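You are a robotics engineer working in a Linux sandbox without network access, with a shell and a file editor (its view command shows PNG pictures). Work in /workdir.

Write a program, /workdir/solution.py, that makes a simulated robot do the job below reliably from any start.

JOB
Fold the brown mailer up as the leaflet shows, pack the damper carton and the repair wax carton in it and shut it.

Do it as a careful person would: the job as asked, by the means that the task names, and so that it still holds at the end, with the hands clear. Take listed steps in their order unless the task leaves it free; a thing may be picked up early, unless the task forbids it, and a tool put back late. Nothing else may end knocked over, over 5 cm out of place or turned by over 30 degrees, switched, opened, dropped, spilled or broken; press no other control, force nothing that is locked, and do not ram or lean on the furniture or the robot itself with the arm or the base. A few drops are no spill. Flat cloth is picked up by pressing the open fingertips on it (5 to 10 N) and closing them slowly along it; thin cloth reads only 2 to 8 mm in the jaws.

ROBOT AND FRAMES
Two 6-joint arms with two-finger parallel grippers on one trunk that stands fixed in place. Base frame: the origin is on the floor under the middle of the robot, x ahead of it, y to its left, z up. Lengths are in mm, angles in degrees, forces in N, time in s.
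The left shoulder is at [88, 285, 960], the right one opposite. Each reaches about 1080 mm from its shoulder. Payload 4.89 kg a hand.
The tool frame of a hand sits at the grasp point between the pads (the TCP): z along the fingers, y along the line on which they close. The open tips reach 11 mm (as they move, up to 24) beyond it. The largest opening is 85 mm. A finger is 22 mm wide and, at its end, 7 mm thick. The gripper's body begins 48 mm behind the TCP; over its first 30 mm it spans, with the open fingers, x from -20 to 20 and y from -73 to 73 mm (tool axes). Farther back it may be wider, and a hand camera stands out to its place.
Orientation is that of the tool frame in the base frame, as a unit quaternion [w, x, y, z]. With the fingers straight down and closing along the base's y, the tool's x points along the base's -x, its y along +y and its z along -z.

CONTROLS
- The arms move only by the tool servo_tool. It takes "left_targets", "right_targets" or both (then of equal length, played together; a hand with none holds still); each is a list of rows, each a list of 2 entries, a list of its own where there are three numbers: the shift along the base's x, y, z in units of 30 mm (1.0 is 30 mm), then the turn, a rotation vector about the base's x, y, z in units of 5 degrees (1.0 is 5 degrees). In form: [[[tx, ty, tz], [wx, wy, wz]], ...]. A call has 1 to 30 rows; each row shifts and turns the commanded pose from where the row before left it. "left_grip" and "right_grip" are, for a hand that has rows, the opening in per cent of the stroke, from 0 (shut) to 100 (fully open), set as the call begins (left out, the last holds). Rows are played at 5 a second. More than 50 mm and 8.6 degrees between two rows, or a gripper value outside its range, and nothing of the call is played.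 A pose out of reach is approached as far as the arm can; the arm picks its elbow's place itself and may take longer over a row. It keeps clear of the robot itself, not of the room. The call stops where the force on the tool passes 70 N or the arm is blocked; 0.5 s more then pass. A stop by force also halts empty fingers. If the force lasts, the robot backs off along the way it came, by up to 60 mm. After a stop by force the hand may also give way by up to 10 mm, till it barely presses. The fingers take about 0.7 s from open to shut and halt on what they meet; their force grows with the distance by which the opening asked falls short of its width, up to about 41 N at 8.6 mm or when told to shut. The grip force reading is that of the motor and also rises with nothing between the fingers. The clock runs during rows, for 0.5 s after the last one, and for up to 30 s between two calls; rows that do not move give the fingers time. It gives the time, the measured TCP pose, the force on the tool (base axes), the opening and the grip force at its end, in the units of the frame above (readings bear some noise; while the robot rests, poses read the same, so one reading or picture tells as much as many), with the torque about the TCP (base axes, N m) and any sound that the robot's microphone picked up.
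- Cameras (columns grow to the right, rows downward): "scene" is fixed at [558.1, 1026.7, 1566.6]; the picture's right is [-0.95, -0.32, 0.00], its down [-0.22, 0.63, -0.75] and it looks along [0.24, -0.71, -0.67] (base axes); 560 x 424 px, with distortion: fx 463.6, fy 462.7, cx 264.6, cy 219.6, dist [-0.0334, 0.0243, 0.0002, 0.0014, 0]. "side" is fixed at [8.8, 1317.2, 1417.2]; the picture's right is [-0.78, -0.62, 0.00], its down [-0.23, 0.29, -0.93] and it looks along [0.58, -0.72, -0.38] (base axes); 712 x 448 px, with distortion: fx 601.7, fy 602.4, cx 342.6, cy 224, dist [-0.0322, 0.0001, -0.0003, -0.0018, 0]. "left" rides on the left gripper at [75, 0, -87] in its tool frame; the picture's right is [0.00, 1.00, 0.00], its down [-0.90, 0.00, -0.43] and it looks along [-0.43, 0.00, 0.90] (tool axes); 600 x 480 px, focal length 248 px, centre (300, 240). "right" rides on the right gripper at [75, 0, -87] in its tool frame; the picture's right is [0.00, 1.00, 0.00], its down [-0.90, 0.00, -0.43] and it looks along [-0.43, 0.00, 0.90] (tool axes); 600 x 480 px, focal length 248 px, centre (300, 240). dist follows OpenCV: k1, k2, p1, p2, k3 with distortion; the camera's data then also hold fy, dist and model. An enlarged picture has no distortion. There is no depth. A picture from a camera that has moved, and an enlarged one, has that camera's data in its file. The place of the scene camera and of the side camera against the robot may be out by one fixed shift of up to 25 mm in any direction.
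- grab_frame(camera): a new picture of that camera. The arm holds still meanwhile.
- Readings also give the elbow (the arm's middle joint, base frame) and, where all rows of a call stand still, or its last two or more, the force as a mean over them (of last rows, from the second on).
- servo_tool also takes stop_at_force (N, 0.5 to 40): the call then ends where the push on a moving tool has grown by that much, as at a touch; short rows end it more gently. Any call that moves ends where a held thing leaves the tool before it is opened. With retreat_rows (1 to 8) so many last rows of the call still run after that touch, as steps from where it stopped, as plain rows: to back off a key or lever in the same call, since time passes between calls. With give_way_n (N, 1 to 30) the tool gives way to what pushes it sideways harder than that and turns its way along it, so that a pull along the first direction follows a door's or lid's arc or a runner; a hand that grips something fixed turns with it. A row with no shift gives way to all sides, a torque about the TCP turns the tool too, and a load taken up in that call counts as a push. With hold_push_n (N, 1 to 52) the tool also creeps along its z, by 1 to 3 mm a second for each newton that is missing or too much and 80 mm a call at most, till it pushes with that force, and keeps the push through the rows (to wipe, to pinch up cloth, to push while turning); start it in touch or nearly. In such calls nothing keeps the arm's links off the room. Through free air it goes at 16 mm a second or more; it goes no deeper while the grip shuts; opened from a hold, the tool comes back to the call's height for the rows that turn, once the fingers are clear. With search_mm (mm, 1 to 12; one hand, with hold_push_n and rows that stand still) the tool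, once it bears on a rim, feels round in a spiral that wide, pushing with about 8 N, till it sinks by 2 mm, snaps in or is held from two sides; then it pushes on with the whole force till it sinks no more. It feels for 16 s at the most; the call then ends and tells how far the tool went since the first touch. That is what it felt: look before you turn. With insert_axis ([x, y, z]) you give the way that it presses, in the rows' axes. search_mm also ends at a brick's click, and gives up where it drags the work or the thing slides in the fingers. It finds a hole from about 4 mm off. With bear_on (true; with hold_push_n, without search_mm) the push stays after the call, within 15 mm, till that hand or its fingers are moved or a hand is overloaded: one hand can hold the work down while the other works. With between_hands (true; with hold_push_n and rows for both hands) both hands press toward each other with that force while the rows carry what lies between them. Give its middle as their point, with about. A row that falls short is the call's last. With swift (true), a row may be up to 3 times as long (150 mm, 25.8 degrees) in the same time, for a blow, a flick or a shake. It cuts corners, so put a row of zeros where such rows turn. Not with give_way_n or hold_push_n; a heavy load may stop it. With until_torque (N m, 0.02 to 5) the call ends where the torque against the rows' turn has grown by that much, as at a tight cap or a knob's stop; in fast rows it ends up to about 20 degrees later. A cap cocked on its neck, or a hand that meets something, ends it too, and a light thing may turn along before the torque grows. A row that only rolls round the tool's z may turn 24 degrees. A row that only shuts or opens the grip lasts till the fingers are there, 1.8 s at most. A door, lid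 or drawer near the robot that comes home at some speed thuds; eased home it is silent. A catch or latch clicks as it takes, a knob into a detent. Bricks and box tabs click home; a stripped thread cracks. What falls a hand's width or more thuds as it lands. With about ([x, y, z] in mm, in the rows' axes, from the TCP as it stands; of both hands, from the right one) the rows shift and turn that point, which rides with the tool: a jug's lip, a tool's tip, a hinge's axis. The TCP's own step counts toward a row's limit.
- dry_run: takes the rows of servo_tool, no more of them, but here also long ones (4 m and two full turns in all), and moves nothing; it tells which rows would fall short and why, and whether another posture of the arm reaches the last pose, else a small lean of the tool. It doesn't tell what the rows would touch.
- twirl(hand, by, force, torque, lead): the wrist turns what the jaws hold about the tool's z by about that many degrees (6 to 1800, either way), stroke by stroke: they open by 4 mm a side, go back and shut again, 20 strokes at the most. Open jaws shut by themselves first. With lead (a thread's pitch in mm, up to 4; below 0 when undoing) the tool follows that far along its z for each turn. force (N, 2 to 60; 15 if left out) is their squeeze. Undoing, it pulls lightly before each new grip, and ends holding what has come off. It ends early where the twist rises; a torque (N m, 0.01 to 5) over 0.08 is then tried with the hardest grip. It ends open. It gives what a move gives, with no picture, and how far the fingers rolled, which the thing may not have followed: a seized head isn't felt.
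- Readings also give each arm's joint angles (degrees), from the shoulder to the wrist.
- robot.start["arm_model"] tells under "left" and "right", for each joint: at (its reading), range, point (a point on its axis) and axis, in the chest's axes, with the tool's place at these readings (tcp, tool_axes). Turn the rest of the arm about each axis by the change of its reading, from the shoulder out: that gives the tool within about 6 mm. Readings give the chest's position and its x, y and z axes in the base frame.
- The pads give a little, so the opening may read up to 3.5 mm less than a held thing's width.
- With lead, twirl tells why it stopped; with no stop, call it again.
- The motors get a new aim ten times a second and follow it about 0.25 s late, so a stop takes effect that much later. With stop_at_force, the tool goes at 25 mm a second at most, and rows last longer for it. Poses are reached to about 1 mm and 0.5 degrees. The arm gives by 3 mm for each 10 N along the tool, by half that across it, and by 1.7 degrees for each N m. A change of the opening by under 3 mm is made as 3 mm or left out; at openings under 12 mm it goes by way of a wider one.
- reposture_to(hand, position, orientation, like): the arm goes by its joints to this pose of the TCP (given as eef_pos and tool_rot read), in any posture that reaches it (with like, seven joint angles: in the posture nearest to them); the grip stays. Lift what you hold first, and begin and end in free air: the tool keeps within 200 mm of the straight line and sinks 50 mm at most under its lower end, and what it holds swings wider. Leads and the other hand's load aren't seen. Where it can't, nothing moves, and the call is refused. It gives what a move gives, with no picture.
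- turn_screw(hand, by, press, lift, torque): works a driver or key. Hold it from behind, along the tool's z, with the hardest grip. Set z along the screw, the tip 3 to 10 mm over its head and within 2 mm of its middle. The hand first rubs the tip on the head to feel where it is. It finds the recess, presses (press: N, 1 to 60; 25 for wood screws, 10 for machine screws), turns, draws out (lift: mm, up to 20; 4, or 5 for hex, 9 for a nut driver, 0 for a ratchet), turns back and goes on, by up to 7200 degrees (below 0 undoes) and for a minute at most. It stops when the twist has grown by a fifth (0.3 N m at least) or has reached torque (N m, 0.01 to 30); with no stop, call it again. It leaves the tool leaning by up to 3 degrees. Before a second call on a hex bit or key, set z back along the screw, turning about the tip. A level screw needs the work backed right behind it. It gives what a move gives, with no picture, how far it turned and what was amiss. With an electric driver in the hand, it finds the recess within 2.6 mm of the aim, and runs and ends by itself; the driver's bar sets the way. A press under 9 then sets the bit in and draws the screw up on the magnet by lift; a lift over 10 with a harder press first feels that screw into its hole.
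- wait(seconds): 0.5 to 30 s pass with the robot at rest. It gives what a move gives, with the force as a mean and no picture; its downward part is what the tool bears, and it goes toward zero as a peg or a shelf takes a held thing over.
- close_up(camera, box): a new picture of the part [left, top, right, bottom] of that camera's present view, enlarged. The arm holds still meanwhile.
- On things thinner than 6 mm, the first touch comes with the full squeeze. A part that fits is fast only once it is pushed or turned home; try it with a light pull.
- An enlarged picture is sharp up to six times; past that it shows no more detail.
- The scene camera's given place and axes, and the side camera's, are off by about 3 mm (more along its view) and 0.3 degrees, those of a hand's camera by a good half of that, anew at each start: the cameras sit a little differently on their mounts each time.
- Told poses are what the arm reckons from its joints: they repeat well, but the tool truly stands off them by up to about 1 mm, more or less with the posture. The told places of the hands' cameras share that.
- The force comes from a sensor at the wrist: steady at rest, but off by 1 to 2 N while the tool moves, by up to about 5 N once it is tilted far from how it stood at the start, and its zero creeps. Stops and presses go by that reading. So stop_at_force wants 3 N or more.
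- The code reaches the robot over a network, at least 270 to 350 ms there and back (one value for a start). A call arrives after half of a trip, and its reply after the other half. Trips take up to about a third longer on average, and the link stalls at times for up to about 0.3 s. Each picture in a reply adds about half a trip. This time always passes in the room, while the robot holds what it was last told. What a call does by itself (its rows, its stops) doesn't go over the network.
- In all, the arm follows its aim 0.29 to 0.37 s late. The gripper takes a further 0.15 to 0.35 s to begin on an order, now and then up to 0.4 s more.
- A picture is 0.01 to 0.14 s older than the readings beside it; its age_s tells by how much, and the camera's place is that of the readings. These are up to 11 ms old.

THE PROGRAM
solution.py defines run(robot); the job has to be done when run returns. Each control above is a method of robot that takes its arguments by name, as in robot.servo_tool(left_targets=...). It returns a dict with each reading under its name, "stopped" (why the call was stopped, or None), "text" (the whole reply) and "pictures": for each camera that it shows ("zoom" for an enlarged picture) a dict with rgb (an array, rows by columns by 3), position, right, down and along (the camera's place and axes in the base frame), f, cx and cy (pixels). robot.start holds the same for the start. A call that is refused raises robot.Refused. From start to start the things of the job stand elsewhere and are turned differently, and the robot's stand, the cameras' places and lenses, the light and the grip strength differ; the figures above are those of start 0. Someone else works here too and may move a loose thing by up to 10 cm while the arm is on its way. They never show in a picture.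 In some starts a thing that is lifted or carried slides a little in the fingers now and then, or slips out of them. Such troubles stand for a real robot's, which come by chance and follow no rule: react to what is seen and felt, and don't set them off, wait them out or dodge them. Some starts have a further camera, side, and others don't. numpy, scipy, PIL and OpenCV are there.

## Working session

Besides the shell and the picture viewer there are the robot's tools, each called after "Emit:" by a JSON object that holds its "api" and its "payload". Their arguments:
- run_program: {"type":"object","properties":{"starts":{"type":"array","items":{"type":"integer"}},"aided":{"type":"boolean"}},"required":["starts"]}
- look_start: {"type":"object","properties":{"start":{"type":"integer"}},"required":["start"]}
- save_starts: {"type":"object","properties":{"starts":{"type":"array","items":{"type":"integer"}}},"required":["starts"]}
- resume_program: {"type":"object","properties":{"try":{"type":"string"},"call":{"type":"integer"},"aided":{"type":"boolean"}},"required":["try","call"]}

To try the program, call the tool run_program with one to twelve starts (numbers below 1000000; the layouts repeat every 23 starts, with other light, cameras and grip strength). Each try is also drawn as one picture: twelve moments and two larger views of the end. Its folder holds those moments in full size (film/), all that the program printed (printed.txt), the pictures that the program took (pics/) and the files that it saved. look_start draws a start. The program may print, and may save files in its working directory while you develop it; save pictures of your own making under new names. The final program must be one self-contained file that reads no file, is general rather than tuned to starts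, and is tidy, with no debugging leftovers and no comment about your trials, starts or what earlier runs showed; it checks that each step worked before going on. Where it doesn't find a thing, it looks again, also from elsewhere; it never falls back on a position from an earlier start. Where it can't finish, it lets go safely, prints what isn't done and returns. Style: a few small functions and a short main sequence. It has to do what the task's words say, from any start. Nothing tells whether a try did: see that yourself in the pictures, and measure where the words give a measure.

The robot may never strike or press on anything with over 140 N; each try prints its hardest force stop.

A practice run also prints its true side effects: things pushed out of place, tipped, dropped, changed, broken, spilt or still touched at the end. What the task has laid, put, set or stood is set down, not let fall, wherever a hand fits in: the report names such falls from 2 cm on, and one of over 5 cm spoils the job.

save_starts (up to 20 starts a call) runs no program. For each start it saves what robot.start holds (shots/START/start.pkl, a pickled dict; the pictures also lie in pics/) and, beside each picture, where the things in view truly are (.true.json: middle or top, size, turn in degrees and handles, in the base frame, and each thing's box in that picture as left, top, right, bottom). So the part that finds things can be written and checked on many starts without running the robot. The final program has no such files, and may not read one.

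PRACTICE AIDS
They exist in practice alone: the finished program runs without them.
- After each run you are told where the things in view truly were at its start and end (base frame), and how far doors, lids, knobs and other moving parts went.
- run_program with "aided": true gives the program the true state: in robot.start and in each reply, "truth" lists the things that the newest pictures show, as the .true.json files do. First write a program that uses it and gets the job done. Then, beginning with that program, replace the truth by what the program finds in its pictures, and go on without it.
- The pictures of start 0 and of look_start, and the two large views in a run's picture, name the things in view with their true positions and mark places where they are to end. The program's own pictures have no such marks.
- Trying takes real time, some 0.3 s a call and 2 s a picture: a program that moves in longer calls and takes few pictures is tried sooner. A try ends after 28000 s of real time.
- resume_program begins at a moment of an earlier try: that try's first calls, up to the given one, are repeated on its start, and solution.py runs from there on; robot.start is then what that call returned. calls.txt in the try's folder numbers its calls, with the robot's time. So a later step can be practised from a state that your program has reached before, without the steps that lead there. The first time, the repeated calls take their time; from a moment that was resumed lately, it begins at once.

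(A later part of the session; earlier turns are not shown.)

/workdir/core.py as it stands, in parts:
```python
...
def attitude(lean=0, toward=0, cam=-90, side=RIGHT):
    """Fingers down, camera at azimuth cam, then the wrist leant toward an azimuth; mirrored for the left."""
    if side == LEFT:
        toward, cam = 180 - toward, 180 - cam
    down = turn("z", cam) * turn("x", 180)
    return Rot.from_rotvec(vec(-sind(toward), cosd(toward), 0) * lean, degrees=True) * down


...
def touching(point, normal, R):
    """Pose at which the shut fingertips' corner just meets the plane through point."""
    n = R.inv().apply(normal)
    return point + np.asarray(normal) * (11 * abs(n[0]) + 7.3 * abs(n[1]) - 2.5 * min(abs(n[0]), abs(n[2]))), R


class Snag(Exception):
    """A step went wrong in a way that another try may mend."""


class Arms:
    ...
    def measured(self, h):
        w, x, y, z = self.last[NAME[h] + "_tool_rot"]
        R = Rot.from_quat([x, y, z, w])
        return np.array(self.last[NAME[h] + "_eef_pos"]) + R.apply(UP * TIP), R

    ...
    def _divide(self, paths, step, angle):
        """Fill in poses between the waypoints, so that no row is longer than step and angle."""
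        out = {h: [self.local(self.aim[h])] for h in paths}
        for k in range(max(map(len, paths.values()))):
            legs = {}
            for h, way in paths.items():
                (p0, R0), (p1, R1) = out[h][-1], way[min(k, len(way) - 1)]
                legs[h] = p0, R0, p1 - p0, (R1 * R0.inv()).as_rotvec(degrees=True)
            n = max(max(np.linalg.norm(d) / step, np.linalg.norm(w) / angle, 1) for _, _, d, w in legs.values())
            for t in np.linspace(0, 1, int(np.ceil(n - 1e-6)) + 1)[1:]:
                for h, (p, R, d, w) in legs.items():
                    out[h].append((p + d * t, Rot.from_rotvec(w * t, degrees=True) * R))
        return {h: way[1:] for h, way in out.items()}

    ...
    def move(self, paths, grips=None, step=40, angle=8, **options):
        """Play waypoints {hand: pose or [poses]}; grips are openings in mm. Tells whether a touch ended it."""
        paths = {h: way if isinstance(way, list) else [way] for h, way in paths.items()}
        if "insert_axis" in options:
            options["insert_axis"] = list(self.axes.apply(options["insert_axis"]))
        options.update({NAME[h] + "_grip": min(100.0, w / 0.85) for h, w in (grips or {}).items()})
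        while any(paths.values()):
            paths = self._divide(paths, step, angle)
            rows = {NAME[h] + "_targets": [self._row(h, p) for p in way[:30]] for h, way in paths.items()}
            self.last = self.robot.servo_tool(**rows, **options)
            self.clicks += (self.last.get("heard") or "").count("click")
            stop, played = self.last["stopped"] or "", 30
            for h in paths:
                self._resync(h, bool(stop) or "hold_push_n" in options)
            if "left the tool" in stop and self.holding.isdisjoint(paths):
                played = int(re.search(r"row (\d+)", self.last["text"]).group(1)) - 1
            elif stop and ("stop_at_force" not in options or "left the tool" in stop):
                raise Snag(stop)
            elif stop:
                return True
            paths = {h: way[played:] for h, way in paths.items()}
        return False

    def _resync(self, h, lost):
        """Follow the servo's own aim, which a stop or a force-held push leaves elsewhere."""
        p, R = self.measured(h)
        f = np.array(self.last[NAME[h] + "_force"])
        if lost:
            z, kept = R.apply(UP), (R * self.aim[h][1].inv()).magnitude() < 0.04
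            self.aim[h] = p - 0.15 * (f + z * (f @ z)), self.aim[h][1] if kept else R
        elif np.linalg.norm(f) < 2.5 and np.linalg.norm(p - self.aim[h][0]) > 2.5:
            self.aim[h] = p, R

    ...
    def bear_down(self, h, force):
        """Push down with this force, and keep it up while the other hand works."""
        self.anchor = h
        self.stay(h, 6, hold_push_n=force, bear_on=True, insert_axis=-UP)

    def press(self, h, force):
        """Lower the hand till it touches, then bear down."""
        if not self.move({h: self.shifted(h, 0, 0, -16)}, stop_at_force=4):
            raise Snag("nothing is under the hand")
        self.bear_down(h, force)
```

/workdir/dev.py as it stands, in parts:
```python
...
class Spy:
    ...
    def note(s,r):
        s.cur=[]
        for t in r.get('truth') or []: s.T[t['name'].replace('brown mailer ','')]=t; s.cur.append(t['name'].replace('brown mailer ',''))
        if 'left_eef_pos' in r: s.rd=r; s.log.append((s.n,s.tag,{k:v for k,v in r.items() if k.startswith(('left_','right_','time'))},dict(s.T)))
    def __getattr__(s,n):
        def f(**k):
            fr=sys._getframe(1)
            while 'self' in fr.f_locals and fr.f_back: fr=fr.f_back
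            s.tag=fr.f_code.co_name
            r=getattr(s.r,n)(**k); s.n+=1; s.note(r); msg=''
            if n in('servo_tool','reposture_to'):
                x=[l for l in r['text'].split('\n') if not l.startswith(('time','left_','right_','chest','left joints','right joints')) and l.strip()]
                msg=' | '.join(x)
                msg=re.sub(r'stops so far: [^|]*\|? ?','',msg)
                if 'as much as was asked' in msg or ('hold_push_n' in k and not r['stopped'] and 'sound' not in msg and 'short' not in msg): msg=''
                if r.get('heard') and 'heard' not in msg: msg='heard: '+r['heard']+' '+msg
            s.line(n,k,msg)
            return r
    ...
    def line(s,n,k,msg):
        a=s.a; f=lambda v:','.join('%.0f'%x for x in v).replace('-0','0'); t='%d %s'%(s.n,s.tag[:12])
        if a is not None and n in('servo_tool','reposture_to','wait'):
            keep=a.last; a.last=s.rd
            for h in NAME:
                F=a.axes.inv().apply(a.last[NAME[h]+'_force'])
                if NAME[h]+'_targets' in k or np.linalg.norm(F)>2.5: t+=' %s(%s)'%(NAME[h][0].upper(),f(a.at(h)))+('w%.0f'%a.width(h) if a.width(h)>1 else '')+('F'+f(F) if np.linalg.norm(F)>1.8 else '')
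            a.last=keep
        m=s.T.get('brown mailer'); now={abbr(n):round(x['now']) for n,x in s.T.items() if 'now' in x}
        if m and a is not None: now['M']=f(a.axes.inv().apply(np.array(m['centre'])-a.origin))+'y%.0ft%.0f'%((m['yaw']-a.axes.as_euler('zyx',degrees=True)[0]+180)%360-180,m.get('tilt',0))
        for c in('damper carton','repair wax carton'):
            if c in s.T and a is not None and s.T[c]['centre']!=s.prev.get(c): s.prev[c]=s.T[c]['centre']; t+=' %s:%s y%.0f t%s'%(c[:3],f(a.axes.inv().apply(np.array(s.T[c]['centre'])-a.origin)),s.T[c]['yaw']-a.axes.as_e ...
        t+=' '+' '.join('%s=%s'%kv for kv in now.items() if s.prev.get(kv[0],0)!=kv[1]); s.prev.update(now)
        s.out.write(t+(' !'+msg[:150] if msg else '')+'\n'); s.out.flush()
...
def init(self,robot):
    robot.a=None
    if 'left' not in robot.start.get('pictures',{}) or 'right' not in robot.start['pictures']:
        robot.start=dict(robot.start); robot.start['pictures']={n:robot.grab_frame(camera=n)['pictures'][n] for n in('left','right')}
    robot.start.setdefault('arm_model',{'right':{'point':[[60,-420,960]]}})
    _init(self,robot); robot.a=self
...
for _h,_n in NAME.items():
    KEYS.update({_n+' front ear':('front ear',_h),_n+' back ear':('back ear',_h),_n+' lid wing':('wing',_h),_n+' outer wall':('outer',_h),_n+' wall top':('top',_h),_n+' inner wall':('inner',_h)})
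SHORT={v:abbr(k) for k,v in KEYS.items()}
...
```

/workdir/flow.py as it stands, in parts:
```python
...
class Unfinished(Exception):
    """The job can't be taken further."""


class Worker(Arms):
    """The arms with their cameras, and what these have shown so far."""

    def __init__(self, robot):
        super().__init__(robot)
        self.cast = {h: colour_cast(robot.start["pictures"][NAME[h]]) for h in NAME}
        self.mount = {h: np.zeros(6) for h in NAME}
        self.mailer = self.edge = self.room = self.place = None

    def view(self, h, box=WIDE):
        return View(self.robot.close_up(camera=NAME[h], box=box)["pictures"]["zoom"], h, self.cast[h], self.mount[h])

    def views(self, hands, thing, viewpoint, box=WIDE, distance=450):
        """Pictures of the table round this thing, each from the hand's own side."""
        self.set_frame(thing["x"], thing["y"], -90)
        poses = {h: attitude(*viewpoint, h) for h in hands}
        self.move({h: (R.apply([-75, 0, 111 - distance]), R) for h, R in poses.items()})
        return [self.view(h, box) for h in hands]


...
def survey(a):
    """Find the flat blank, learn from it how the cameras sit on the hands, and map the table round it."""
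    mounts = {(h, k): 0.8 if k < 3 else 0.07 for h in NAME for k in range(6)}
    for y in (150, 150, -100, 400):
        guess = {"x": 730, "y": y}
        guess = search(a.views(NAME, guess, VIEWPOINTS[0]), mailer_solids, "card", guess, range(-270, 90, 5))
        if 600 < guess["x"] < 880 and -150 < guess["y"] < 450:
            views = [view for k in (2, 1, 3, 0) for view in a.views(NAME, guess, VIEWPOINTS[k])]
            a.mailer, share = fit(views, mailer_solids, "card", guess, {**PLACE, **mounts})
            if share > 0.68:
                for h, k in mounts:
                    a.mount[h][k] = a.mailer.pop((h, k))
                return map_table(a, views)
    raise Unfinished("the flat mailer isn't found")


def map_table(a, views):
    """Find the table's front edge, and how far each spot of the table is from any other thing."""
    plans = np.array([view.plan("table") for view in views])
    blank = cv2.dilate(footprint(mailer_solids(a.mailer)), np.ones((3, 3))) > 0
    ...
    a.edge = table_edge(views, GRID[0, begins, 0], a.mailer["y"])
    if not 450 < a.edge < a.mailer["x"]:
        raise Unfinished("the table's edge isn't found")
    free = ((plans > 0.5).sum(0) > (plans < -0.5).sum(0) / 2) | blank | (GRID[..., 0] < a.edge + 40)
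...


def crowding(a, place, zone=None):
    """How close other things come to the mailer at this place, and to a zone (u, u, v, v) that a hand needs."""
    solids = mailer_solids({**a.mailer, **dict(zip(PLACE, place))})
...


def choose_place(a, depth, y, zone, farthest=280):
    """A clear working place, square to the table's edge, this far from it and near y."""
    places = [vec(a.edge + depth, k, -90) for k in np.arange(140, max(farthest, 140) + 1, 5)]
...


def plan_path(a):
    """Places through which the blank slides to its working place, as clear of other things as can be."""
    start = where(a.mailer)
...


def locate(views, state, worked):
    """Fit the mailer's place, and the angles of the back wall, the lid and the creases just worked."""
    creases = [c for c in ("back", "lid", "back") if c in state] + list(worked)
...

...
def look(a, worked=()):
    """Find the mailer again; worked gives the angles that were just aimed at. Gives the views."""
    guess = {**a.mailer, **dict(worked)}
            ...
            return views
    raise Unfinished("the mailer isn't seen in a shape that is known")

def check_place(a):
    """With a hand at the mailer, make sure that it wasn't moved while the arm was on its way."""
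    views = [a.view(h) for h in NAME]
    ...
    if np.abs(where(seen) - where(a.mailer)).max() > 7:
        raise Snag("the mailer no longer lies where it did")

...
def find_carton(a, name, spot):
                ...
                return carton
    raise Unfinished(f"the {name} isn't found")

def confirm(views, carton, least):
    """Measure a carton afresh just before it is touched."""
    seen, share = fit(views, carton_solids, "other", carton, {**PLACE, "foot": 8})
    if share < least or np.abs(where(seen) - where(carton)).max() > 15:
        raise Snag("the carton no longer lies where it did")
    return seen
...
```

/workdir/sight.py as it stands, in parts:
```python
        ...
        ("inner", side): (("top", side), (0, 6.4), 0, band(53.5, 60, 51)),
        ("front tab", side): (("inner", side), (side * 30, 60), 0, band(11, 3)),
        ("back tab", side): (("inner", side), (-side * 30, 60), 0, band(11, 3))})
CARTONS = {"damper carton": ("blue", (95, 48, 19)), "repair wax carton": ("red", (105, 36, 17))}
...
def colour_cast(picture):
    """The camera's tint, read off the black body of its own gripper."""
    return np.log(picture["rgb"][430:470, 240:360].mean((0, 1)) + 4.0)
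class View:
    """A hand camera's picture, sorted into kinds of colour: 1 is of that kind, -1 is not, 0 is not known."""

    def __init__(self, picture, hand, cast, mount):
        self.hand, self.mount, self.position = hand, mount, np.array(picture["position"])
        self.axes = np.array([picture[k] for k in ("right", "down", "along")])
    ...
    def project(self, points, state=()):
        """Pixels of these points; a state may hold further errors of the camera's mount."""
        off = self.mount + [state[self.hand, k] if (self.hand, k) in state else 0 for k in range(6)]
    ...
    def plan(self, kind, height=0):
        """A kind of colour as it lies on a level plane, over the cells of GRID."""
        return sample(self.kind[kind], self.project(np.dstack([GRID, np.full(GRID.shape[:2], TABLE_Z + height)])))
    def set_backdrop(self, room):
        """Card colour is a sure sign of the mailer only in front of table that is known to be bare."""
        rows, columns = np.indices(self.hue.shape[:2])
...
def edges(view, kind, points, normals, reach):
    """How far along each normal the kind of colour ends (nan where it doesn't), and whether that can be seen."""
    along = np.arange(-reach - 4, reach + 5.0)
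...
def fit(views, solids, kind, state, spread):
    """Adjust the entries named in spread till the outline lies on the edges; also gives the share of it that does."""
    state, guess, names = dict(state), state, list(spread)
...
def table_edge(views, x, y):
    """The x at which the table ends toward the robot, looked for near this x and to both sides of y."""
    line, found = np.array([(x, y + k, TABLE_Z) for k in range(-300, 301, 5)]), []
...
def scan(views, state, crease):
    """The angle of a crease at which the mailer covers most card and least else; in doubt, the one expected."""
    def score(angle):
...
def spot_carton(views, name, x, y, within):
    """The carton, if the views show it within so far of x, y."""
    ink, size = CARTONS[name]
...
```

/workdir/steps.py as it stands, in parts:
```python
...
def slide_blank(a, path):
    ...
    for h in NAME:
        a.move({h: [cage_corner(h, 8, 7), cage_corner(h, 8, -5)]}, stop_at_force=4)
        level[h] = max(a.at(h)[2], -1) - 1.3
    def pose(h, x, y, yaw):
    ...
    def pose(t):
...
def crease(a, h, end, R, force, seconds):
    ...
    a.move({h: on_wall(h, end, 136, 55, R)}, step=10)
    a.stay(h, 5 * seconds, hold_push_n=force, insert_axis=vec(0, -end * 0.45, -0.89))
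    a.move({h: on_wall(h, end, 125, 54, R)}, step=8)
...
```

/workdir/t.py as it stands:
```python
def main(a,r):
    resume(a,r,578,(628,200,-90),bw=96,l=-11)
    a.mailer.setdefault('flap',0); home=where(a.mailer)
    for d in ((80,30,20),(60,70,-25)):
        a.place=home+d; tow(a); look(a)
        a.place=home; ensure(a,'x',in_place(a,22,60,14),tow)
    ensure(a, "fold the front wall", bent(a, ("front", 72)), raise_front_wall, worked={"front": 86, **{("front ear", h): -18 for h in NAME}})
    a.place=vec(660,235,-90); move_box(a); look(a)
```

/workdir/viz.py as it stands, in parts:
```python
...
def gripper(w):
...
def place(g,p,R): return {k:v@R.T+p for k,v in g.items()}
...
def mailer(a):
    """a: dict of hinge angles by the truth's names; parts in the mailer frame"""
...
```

```bash
cd /workdir && cp core.py sight.py steps.py flow.py old/ && cat > p1.py <<'E'
"""Fold the brown mailer up, pack the damper carton and the repair wax carton in it, and shut it.

The hand cameras measure the mailer by fitting a model of its panels to their pictures. One hand holds it while
the other folds. After each step the program looks again, and repeats the step if it has not worked.
Lengths are in mm, angles in degrees, forces in N. A pose is that of the shut fingertips: (point, rotation).
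"""
import re
from contextlib import suppress

import cv2
import numpy as np
from scipy.spatial.transform import Rotation as Rot

LEFT, RIGHT = -1, 1
NAME = {LEFT: "left", RIGHT: "right"}
TABLE_Z = 740.0
CARD = 3.0  # thickness of the mailer's card
TIP = 24.0  # from the TCP to the shut fingertips
UP = np.array([0.0, 0.0, 1.0])


class Snag(Exception):
    """A step went wrong in a way that another try may mend."""


class Unfinished(Exception):
    """The job can't be taken further."""


# ---------------------------------------------------------------- Poses and arms

def vec(*a):
    return np.array(a, float)


def cosd(a):
    return np.cos(np.radians(a))


def sind(a):
    return np.sin(np.radians(a))


def turn(axis, angle):
    return Rot.from_euler(axis, angle, degrees=True)


def steps(first, last, by=9):
    return np.linspace(first, last, int(abs(last - first) // by) + 2)


def attitude(lean=0, toward=0, cam=-90, side=RIGHT):
    """Fingers down, camera at azimuth cam, then the wrist leant toward an azimuth; mirrored for the left."""
    if side == LEFT:
        toward, cam = 180 - toward, 180 - cam
    down = turn("z", cam) * turn("x", 180)
    return Rot.from_rotvec(vec(-sind(toward), cosd(toward), 0) * lean, degrees=True) * down


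def opened(point, R, width):
    """Pose at which the fingertips, which draw back as they open, are to both sides of point."""
    return point + R.apply(UP) * (57.2 - np.sqrt(57.5 ** 2 - (width / 2 - 5.7) ** 2)), R


def touching(point, normal, R):
    """Pose at which the shut fingertips' corner just meets the plane through point."""
    n = np.abs(R.inv().apply(normal))
    return point + np.asarray(normal) * (11 * n[0] + 7.3 * n[1] - 2.5 * min(n[0], n[2])), R


class Arms:
    """Both arms, moved by poses that are given in a work frame on the table."""

    def __init__(self, robot):
        self.robot, self.last = robot, robot.start
        self.aim = {h: self.measured(h) for h in NAME}
        self.holding, self.anchor, self.clicks = set(), LEFT, 0
        self.set_frame(0, 0, 0)

    def set_frame(self, x, y, yaw):
        self.origin, self.axes = vec(x, y, TABLE_Z), turn("z", yaw)

    def local(self, pose):
        return self.axes.inv().apply(pose[0] - self.origin), self.axes.inv() * pose[1]

    def measured(self, h):
        w, x, y, z = self.last[NAME[h] + "_tool_rot"]
        R = Rot.from_quat([x, y, z, w])
        return np.array(self.last[NAME[h] + "_eef_pos"]) + R.apply(UP * TIP), R

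    def at(self, h):
        return self.local(self.measured(h))[0]

    def width(self, h):
        return self.last[NAME[h] + "_width"]

    def shifted(self, h, *by):
        p, R = self.local(self.aim[h])
        return p + by, R

    def move(self, paths, grips=None, step=40, angle=8, **options):
        """Play waypoints {hand: pose or [poses]}; grips are openings in mm. Tells whether a touch ended it."""
        paths = {h: way if isinstance(way, list) else [way] for h, way in paths.items()}
        if "insert_axis" in options:
            options["insert_axis"] = list(self.axes.apply(options["insert_axis"]))
        options.update({NAME[h] + "_grip": min(100.0, w / 0.85) for h, w in (grips or {}).items()})
        while any(paths.values()):
            paths = self._divide(paths, step, angle)
            rows = {NAME[h] + "_targets": [self._row(h, p) for p in way[:30]] for h, way in paths.items()}
            self.last = self.robot.servo_tool(**rows, **options)
            self.clicks += (self.last.get("heard") or "").count("click")
            stop, played = self.last["stopped"] or "", 30
            for h in paths:
                self._resync(h, bool(stop) or "hold_push_n" in options)
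            if "left the tool" in stop and self.holding.isdisjoint(paths):  # fingers that only pressed came free
                played = int(re.search(r"row (\d+)", self.last["text"]).group(1)) - 1
            elif stop and ("stop_at_force" not in options or "left the tool" in stop):
                raise Snag(stop)
            elif stop:
                return True
            paths = {h: way[played:] for h, way in paths.items()}
        return False

    def stay(self, h, rows, width=None, **options):
        grips = None if width is None else {h: width}
        for left in range(rows, 0, -30):
            self.move({h: [self.shifted(h, 0, 0, 0)] * min(left, 30)}, grips, **options)

    def bear_down(self, h, force):
        """Push down with this force, and keep it up while the other hand works."""
        self.anchor = h
        self.stay(h, 6, hold_push_n=force, bear_on=True, insert_axis=-UP)

    def press(self, h, force):
        """Lower the hand till it touches, then bear down."""
        if not self.move({h: self.shifted(h, 0, 0, -16)}, stop_at_force=4):
            raise Snag("nothing is under the hand")
        self.bear_down(h, force)

    def _divide(self, paths, step, angle):
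        """Fill in poses between the waypoints, so that no row is longer than step and angle."""
        out = {h: [self.local(self.aim[h])] for h in paths}
        for k in range(max(map(len, paths.values()))):
            legs = {}
            for h, way in paths.items():
                (p0, R0), (p1, R1) = out[h][-1], way[min(k, len(way) - 1)]
                legs[h] = p0, R0, p1 - p0, (R1 * R0.inv()).as_rotvec(degrees=True)
            n = max(max(np.linalg.norm(d) / step, np.linalg.norm(w) / angle, 1) for _, _, d, w in legs.values())
            for t in np.linspace(0, 1, int(np.ceil(n - 1e-6)) + 1)[1:]:
                for h, (p, R, d, w) in legs.items():
                    out[h].append((p + d * t, Rot.from_rotvec(w * t, degrees=True) * R))
        return {h: way[1:] for h, way in out.items()}

    def _row(self, h, pose):
        p0, R0 = self.aim[h]
        p1, R1 = self.aim[h] = self.origin + self.axes.apply(pose[0]), self.axes * pose[1]
        shift = p1 - R1.apply(UP * TIP) - p0 + R0.apply(UP * TIP)
        return [list(shift / 30), list((R1 * R0.inv()).as_rotvec(degrees=True) / 5)]

    def _resync(self, h, lost):
        """Follow the servo's own aim, which a stop or a force-held push leaves elsewhere."""
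        p, R = self.measured(h)
        f = np.array(self.last[NAME[h] + "_force"])
        if lost:
            z, kept = R.apply(UP), (R * self.aim[h][1].inv()).magnitude() < 0.04
            self.aim[h] = p - 0.15 * (f + z * (f @ z)), self.aim[h][1] if kept else R
        elif np.linalg.norm(f) < 2.5 and np.linalg.norm(p - self.aim[h][0]) > 2.5:
            self.aim[h] = p, R


# ---------------------------------------------------------------- The shape of things
# A thing's state is a dict of x, y and yaw and, for the mailer, the angle of each crease.

def band(half, length, end=None):
    return [(-half, 0), (half, 0), (end or half, length), (-(end or half), length)]


EAR = [(2.5, 0), (2.5, 49), (6, 52), (44.5, 52), (58.5, 27), (60.5, 0)]
WING = [(2, 0), (4, 10), (7.5, 18), (14, 27), (23, 36), (35, 45), (48, 53), (83, 53), (102, 0)]
FLAP = [(-77, 0), (77, 0), (77, 38), (72, 50), (58, 56.5), (-58, 56.5), (-72, 50), (-77, 38)]
# name: parent, a point of the crease on it, the way the panel leaves it, outline (along the crease, away from it)
PANELS = {"floor": ("table", (0, -56.5), 0, band(93, 113)),
          "front": ("floor", (0, 0), 180, band(90, 62)),
          "back": ("floor", (0, 113), 0, band(90, 63.3)),
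          "lid": ("back", (0, 63.3), 0, band(82, 108.5)),
          "flap": ("lid", (0, 108.5), 0, FLAP)}
for side in NAME:
    PANELS.update({
        ("front ear", side): ("front", (-side * 90, 0), side * 90, [(side * a, b) for a, b in EAR]),
        ("back ear", side): ("back", (side * 90, 0), -side * 90, [(-side * a, b) for a, b in EAR]),
        ("wing", side): ("lid", (side * 82, 0), -side * 90, [(-side * a, b) for a, b in WING]),
        ("outer", side): ("floor", (side * 93, 56.5), -side * 90, band(57.5, 63)),
        ("top", side): (("outer", side), (0, 63), 0, band(53.5, 6.4)),
        ("inner", side): (("top", side), (0, 6.4), 0, band(53.5, 60, 51)),
        ("front tab", side): (("inner", side), (side * 30, 60), 0, band(11, 3)),
        ("back tab", side): (("inner", side), (-side * 30, 60), 0, band(11, 3))})
CARTONS = {"damper carton": ("blue", (95, 48, 19)), "repair wax carton": ("red", (105, 36, 17))}
PLACE = {"x": 20, "y": 20, "yaw": 6}  # how far a fit is free to stray from its first guess
CELL = 4.0
GRID = np.dstack(np.meshgrid(np.arange(350, 1300, CELL), np.arange(-700, 800, CELL)))


def where(state):
    return vec(state["x"], state["y"], state["yaw"])


def placing(point, yaw, fold=0):
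    c, s, cf, sf = cosd(yaw), sind(yaw), cosd(fold), sind(fold)
    return np.c_[[[c, -s * cf, s * sf], [s, c * cf, -c * sf], [0, sf, cf], [0, 0, 0]], (*point, 1)]


def slab(frame, corners, thickness):
    return np.array([(a, b, z * thickness, 1) for a, b in corners for z in (-0.5, 0.5)]) @ frame[:3].T


def mailer_solids(state):
    frames = {"table": placing((state["x"], state["y"], TABLE_Z + CARD / 2), state["yaw"])}
    for name, (parent, point, way, _) in PANELS.items():
        frames[name] = frames[parent] @ placing((*point, 0), way, state.get(name, 0))
    return [slab(frames[name], panel[3], CARD) for name, panel in PANELS.items()]


def carton_solids(state):
    length, width, height = state["size"]
    frame = placing((state["x"], state["y"], TABLE_Z + state["foot"] + height / 2), state["yaw"])
    return [slab(frame, [(a, b - width / 2) for a, b in band(length / 2, width)], height)]


def fill(polygons, shape):
    mask = np.zeros(shape, np.float32)
    for p in polygons:
        cv2.fillConvexPoly(mask, cv2.convexHull(np.int32(np.clip(p, -5000, 5000) * 16)), 1, shift=4)
    return mask


def footprint(solids):
    return fill([(s[:, :2] - GRID[0, 0]) / CELL for s in solids], GRID.shape[:2])


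# ---------------------------------------------------------------- Measuring in pictures

def sample(image, pixels):
    return cv2.remap(image, pixels.astype(np.float32), None, cv2.INTER_LINEAR)


def colour_cast(picture):
    """The camera's tint, read off the black body of its own gripper."""
    return np.log(picture["rgb"][430:470, 240:360].mean((0, 1)) + 4.0)


class View:
    """A hand camera's picture, sorted into kinds of colour: 1 is of that kind, -1 is not, 0 is not known."""

    def __init__(self, picture, hand, cast, mount):
        self.hand, self.mount, self.position = hand, mount, np.array(picture["position"])
        self.axes = np.array([picture[k] for k in ("right", "down", "along")])
        self.f, self.centre = picture["f"], vec(picture["cx"], picture["cy"]) - 0.5
        rgb = cv2.GaussianBlur(picture["rgb"].astype(np.float32), (0, 0), 0.8)
        r, g, b = np.moveaxis(np.log(rgb + 4) - cast + cast.mean(), 2, 0)
        warm, red = r - b, r + b - 2 * g
        self.hue = np.dstack([warm, red]).astype(np.float32)
        card, table = (warm > 0.17) & (red < 0.15), (warm < -0.2) & (warm > -0.56)
        light = rgb.max(2) / np.percentile(rgb.max(2), 65)
        known = light > np.where(np.hypot(warm, red) < 0.25, 0.55, 0.2)
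        inks = {k: cv2.morphologyEx(cv2.medianBlur(np.uint8(v & known), 3), cv2.MORPH_CLOSE, np.ones((9, 9)))
                for k, v in (("red", red > 0.28), ("blue", warm < -0.56))}
        other = cv2.medianBlur(np.uint8(~card & ~table), 5) | inks["red"] | inks["blue"]
        self.kind = {k: np.float32(np.where(v, 1, -1) * known)
                     for k, v in (("card", card), ("table", table), ("other", other))}
        self.kind.update({k: self.kind["other"] + 2 * ink for k, ink in inks.items()})

    def project(self, points, state=()):
        """Pixels of these points; a state may hold further errors of the camera's mount."""
        off = self.mount + [state[self.hand, k] if (self.hand, k) in state else 0 for k in range(6)]
        q = (points - self.position) @ self.axes.T
        q = q + off[:3] + np.cross(np.radians(off[3:]), q)
        return self.centre + self.f * q[..., :2] / np.maximum(q[..., 2:], 1)

    def cover(self, solids, state=()):
        return fill([self.project(s, state) for s in solids], self.hue.shape[:2])

    def plan(self, kind, height=0):
        """A kind of colour as it lies on a level plane, over the cells of GRID."""
        return sample(self.kind[kind], self.project(np.dstack([GRID, np.full(GRID.shape[:2], TABLE_Z + height)])))

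    def set_backdrop(self, room):
        """Card colour is a sure sign of the mailer only in front of table that is known to be bare."""
        rows, columns = np.indices(self.hue.shape[:2])
        rays = np.dstack([columns - self.centre[0], rows - self.centre[1], np.full(rows.shape, self.f)]) @ self.axes
        spots = self.position[:2] + rays[..., :2] * (TABLE_Z - self.position[2]) / np.minimum(rays[..., 2:], -1)
        self.kind["mailer"] = np.minimum(self.kind["card"], sample(room, (spots - GRID[0, 0]) / CELL) > 20)


def outline(view, solids, state, gap):
    """Points on a thing's outline in a view: corners i and j, the share t between them, outward normal, pixel."""
    found, first = [], 0
    for solid in solids:
        p = view.project(solid, state)
        hull = cv2.convexHull(np.float32(p), returnPoints=False)[:, 0]
        for i, j in zip(hull, np.roll(hull, -1)):
            d = p[j] - p[i]
            n = min(int(np.linalg.norm(d) / gap), 200)
            normal = vec(d[1], -d[0]) / (np.linalg.norm(d) + 1e-9)
            found += [(first + i, first + j, t, *normal, *(p[i] + t * d)) for t in (np.arange(n) + 0.5) / max(n, 1)]
        first += len(p)
    found = np.array(found).reshape(-1, 7)
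    beyond = found[:, None, 5:] + found[:, None, 3:5] * vec(2.5, 5)[:, None]
    found = found[sample(view.cover(solids, state), beyond).max(1) < 0.5]
    return found[:, 0].astype(int), found[:, 1].astype(int), found[:, 2:3], found[:, 3:5], found[:, 5:]


def edges(view, kind, points, normals, reach):
    """How far along each normal the kind of colour ends (nan where it doesn't), and whether that can be seen."""
    along = np.arange(-reach - 4, reach + 5.0)
    pixels = points[:, None] + normals[:, None] * along[:, None]
    sort, hue = sample(view.kind[kind], pixels), sample(view.hue, pixels)
    step = np.linalg.norm(hue[:, 2:-6] + hue[:, 3:-5] - hue[:, 5:-3] - hue[:, 6:-2], axis=2)
    ends = (sort[:, :-8] + sort[:, 1:-7] > 0.9) & (sort[:, 7:-1] + sort[:, 8:] < -0.9)
    best = np.argmax(step * ends / (1 + (along[4:-4] / reach) ** 2), axis=1)
    rows, k = np.arange(len(best)), np.clip(best, 1, 2 * reach - 1)
    a, b, c = step[rows, k - 1], step[rows, k], step[rows, k + 1]
    offset = k - reach + np.clip((c - a) / 2 / np.maximum(2 * b - a - c, 1e-3), -1, 1)
    return np.where(ends[rows, best], offset, np.nan), np.abs(sort[:, [reach, -reach - 1]]).min(1) > 0.5


def fit(views, solids, kind, guess, spread):
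    """Adjust the entries named in spread till the outline lies on the edges; also gives the share of it that does."""
    state, names = dict(guess), list(spread)
    weight = 1 / vec(*spread.values(), 1)  # the last unknown is a blur of all edges outward
    for reach in (12, 12, 8, 5, 3, 3, 2):
        nudged = [state] + [{**state, k: state.get(k, 0) + 0.2} for k in names]
        shapes = [solids(s) for s in nudged]
        A, b, hits = [np.diag(weight)], [vec(*[guess.get(k, 0) - state.get(k, 0) for k in names], 0) * weight], []
        for view in views:
            scale = view.f / np.linalg.norm(shapes[0][0].mean(0) - view.position)
            i, j, t, normals, points = outline(view, shapes[0], state, 3 * scale)
            offset, seen = edges(view, kind, points, normals, int(reach * scale) + 2)
            corners = np.array([view.project(np.vstack(shape), s) for shape, s in zip(shapes, nudged)])
            moves = (corners[1:] - corners[0]) / 0.2 / scale
            slopes = np.c_[((moves[:, i] * (1 - t) + moves[:, j] * t) * normals).sum(2).T, np.ones(len(t))]
            miss = np.nan_to_num(offset / scale, nan=1e6)
            w = 0.7 / np.sqrt(1 + (3 * miss / reach) ** 2) * (miss < 1e6)
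            A, b = A + [slopes * w[:, None]], b + [miss * w]
            hits += list(np.abs(miss[seen]) < 2)
        change = np.linalg.lstsq(np.vstack(A), np.concatenate(b), rcond=None)[0]
        state.update({k: state.get(k, 0) + d for k, d in zip(names, change)})
    return state, sum(hits) / (len(hits) + 5)


def search(views, solids, kind, state, yaws, height=0, within=300):
    """The place and yaw, within so far of the state's place, at which a thing best matches this kind of colour."""
    plans, best = [view.plan(kind, height) for view in views], []
    too_far = np.linalg.norm(GRID - where(state)[:2], axis=2) > within
    for yaw in yaws:
        score = -1e6 * too_far
        for view, plan in zip(views, plans):
            rays = [s - view.position for s in solids({**state, "yaw": yaw})]
            flat = [view.position[:2] + d[:, :2] * (TABLE_Z + height - view.position[2]) / d[:, 2:] for d in rays]
            mask = fill([(p - where(state)[:2]) / CELL + 80 for p in flat], (161, 161))
            score += cv2.filter2D(plan, -1, mask - 0.85 * cv2.blur(mask, (11, 11)), borderType=cv2.BORDER_CONSTANT)
        best.append((score.max(), *GRID.reshape(-1, 2)[score.argmax()], yaw))
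    return {**state, **dict(zip(PLACE, max(best)[1:]))}


def search_mailer(views, state, turns=range(-48, 49, 4)):
    return search(views, mailer_solids, "card", state, np.add(state["yaw"], turns))


def scan(views, state, crease):
    """The angle of a crease at which the mailer covers most card and least else; in doubt, the one expected."""
    def score(angle):
        solids = mailer_solids({**state, crease: angle})
        area = sum((v.cover(solids) * v.kind["mailer"]).sum() * (400 / v.f) ** 2 for v in views)
        return area - min(15 * abs(angle - state.get(crease, 0)), 400)
    return max(np.arange(state.get(crease, 0) + 24, -52 if "ear" in str(crease) else -25, -3), key=score)


def locate(views, state, worked):
    """Fit the mailer's place, and the angles of the back wall, the lid and the creases just worked."""
    creases = [c for c in ("back", "lid", "back") if c in state] + list(worked)
    for crease in creases:
        state = {**state, crease: scan(views, state, crease)}
    fitted, share = fit(views, mailer_solids, "card", state, {**PLACE, **{c: 5 for c in PANELS if c in state}})
    return {**state, **{k: fitted[k] for k in (*PLACE, *creases)}}, share


def spot_carton(views, name, x, y, within):
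    """The carton, if the views show it within so far of x, y."""
    ink, size = CARTONS[name]
    guess = {"x": x, "y": y, "yaw": 0, "size": size, "foot": 8}
    guess = search(views, carton_solids, ink, guess, range(0, 180, 5), 24, within)
    carton, share = fit(views, carton_solids, "other", guess, {**PLACE, "foot": 8})
    inked = np.concatenate([v.kind[ink][v.cover(carton_solids(carton)) > 0] > 1.5 for v in views])
    return carton if share > 0.25 and inked.sum() > 0.25 * len(inked) + 100 else None


def table_edge(views, x, y):
    """The x at which the table ends toward the robot, looked for near this x and to both sides of y."""
    line, found = np.array([(x, y + k, TABLE_Z) for k in range(-300, 301, 5)]), []
    for view in views:
        points = view.project(line)
        outward = view.project(line - (1, 0, 0)) - points
        scale = np.linalg.norm(outward, axis=1) + 1e-9
        found += list(x - edges(view, "table", points, outward / scale[:, None], 12)[0] / scale)
    return np.nanmedian(found) if np.isfinite(found).sum() > 30 else np.nan


# ---------------------------------------------------------------- Looking round
# A viewpoint is a hand's attitude: its lean, the way it leans and the way its camera stands out.

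VIEWPOINTS = [(38, -25, -90), (24, -50, -90), (32, 0, 0), (32, 0, 180)]
OVERHEAD = (14, -45, -90)
WIDE, NEAR = [0, 0, 600, 450], [100, 0, 500, 300]


class Worker(Arms):
    """The arms with their cameras, and what these have shown so far."""

    def __init__(self, robot):
        super().__init__(robot)
        self.cast = {h: colour_cast(robot.start["pictures"][NAME[h]]) for h in NAME}
        self.mount = {h: np.zeros(6) for h in NAME}
        self.mailer = self.edge = self.room = self.place = None

    def view(self, h, box=WIDE):
        picture = self.robot.close_up(camera=NAME[h], box=box)["pictures"]["zoom"]
        return View(picture, h, self.cast[h], self.mount[h])

    def views(self, hands, spot, viewpoint, box=WIDE, distance=450):
        """Pictures of the table round this spot, each from the hand's own side."""
        self.set_frame(*spot[:2], -90)
        poses = {h: attitude(*viewpoint, h) for h in hands}
        self.move({h: (R.apply([-75, 0, 111 - distance]), R) for h, R in poses.items()})
        return [self.view(h, box) for h in hands]


def survey(a):
    """Find the flat blank, learn from it how the cameras sit on the hands, and map the table round it."""
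    mounts = {(h, k): 0.8 if k < 3 else 0.07 for h in NAME for k in range(6)}
    for y in (150, 150, -100, 400):
        guess = {"x": 730, "y": y, "yaw": -90}
        guess = search_mailer(a.views(NAME, where(guess), VIEWPOINTS[0]), guess, range(-180, 180, 5))
        if 600 < guess["x"] < 880 and -150 < guess["y"] < 450:
            views = [view for k in (2, 1, 3, 0) for view in a.views(NAME, where(guess), VIEWPOINTS[k])]
            a.mailer, share = fit(views, mailer_solids, "card", guess, {**PLACE, **mounts})
            if share > 0.68:
                for h, k in mounts:
                    a.mount[h][k] = a.mailer.pop((h, k))
                return map_table(a, views)
    raise Unfinished("the flat mailer isn't found within reach")


def map_table(a, views):
    """Find the table's front edge, and how far each spot of the table is from any other thing."""
    plans = np.array([view.plan("table") for view in views])
    blank = cv2.dilate(footprint(mailer_solids(a.mailer)), np.ones((3, 3))) > 0
    begins = ((np.roll(plans, -1, 2) > 0.5) & (np.roll(plans, 1, 2) < -0.5) & ~blank).sum((0, 1)).argmax()
    a.edge = table_edge(views, GRID[0, begins, 0], a.mailer["y"])
    if not 450 < a.edge < a.mailer["x"]:
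        raise Unfinished("the table's edge isn't found")
    free = ((plans > 0.5).sum(0) > (plans < -0.5).sum(0) / 2) | blank | (GRID[..., 0] < a.edge + 40)
    a.room = cv2.distanceTransform(cv2.medianBlur(np.uint8(free), 5), cv2.DIST_L2, 5) * CELL


def look(a, worked=()):
    """Find the mailer again; worked gives the angles that were just aimed at. Gives the views."""
    guess = {**a.mailer, **dict(worked)}
    for viewpoint, least in zip(VIEWPOINTS[:3] + VIEWPOINTS[:1], (0.7, 0.65, 0.65, 0.5)):
        views = a.views([h for h in NAME if h not in a.holding], where(guess), viewpoint, NEAR)
        for view in views:
            view.set_backdrop(a.room)
        found = [locate(views, guess, worked)]
        if found[0][1] < 0.8:
            others = search_mailer(views, guess), search_mailer(views, a.mailer), a.mailer
            found += [locate(views, state, worked) for state in others]
        state, share = max(found, key=lambda f: f[1])
        if share > least:
            a.mailer = state
            a.set_frame(*where(state))
            return views
    raise Unfinished("the mailer isn't seen in a shape that is known")


def check_place(a):
    """With a hand at the mailer, make sure that it wasn't moved while the arm was on its way."""
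    views = [a.view(h) for h in NAME]
    seen, share = fit(views, mailer_solids, "card", a.mailer, PLACE)
    if share < 0.8:
        elsewhere, better = fit(views, mailer_solids, "card", search_mailer(views, a.mailer), PLACE)
        seen = elsewhere if better > share + 0.1 else seen
    if np.abs(where(seen) - where(a.mailer)).max() > 7:
        raise Snag("the mailer no longer lies where it did")


def find_carton(a, name, first):
    """Look for a carton at this spot first, then all over the table, and measure it from above."""
    spots = [vec(a.edge + dx, y) for dx in (130, 280) for y in (-330, -170, -10, 150)]
    for spot in [first] + sorted(spots, key=lambda s: np.linalg.norm(s - first)):
        for _ in range(2):
            carton = spot_carton(a.views([RIGHT], spot, OVERHEAD, distance=380), name, *spot, 300)
            if not carton or carton["x"] < a.edge:
                break
            if np.linalg.norm(where(carton)[:2] - spot) < 80:
                return carton
            spot = where(carton)[:2]
    raise Unfinished(f"the {name} isn't found")


def confirm(view, carton, least):
    """Measure a carton afresh just before it is touched."""
    seen, share = fit([view], carton_solids, "other", carton, {**PLACE, "foot": 8})
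    if share < least or np.abs(where(seen) - where(carton)).max() > 15:
        raise Snag("the carton no longer lies where it did")
    return seen


def crowding(a, place, zone=None):
    """How close other things come to the mailer at this place, and to a zone (u, u, v, v) that a hand needs."""
    solids = mailer_solids({**a.mailer, **dict(zip(PLACE, place))})
    if zone:
        solids.append(slab(placing((*place[:2], 0), place[2]), [(u, v) for u in zone[:2] for v in zone[2:]], 0))
    return (footprint(solids) * np.maximum(30 - a.room, 0) ** 2).sum() / 50


def choose_place(a, depth, y, zone, farthest=280):
    """A clear working place, square to the table's edge, this far from it and near y."""
    places = [vec(a.edge + depth, k, -90) for k in np.arange(140, max(farthest, 140) + 1, 5)]
    a.place = min(places, key=lambda place: crowding(a, place, zone) + abs(place[1] - y))


def plan_path(a):
    """Places through which the blank slides to its working place, as clear of other things as can be."""
    start = where(a.mailer)
    turns = [start + (dx, dy, 0) for dx in (0, -20, -40) for dy in (0, 30, -30, 60, -60, 90)]
    paths = [[*np.linspace(start, via, 3)[:2], *np.linspace(via, a.place, 10)] for via in turns]
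    return min(paths, key=lambda path: sum(crowding(a, p) for p in path) + np.abs(path[2] - start).sum() / 5)


E
grep -n tip_drop steps.py | cut -c1-170; grep -n 'def put_in' -A3 flow.py | head -3
```

```text
10:    p = touching(vec(*spot, CARD), UP, R)[0] + R.apply(UP) * tip_drop(width)
210:    return vec(h * u, -5, z) - turn("y", h * roll).apply([h * fork / 2, 0, 0]) + R.apply(UP) * tip_drop(fork), R
258:    return vec(0, v, z) + R.apply(UP) * tip_drop(width), R
274:    p = vec(h * 96, -8, 66) + R.apply(UP) * tip_drop(70)
339:    return on_lid(swing, (vec(h * (u + 7.8), v + fork / 2, 44) + R.apply(UP) * tip_drop(fork), R))
359:    return on_lid(swing, (rear + turn("x", -lean).apply([0, -fork / 2, 0]) + R.apply(UP) * tip_drop(fork), R))
316:def put_in(a, carton, v, back):
317-    """Lower a carton into the mailer till its low end is at the floor, and let it settle."""
318-    width = carton["size"][1]
```

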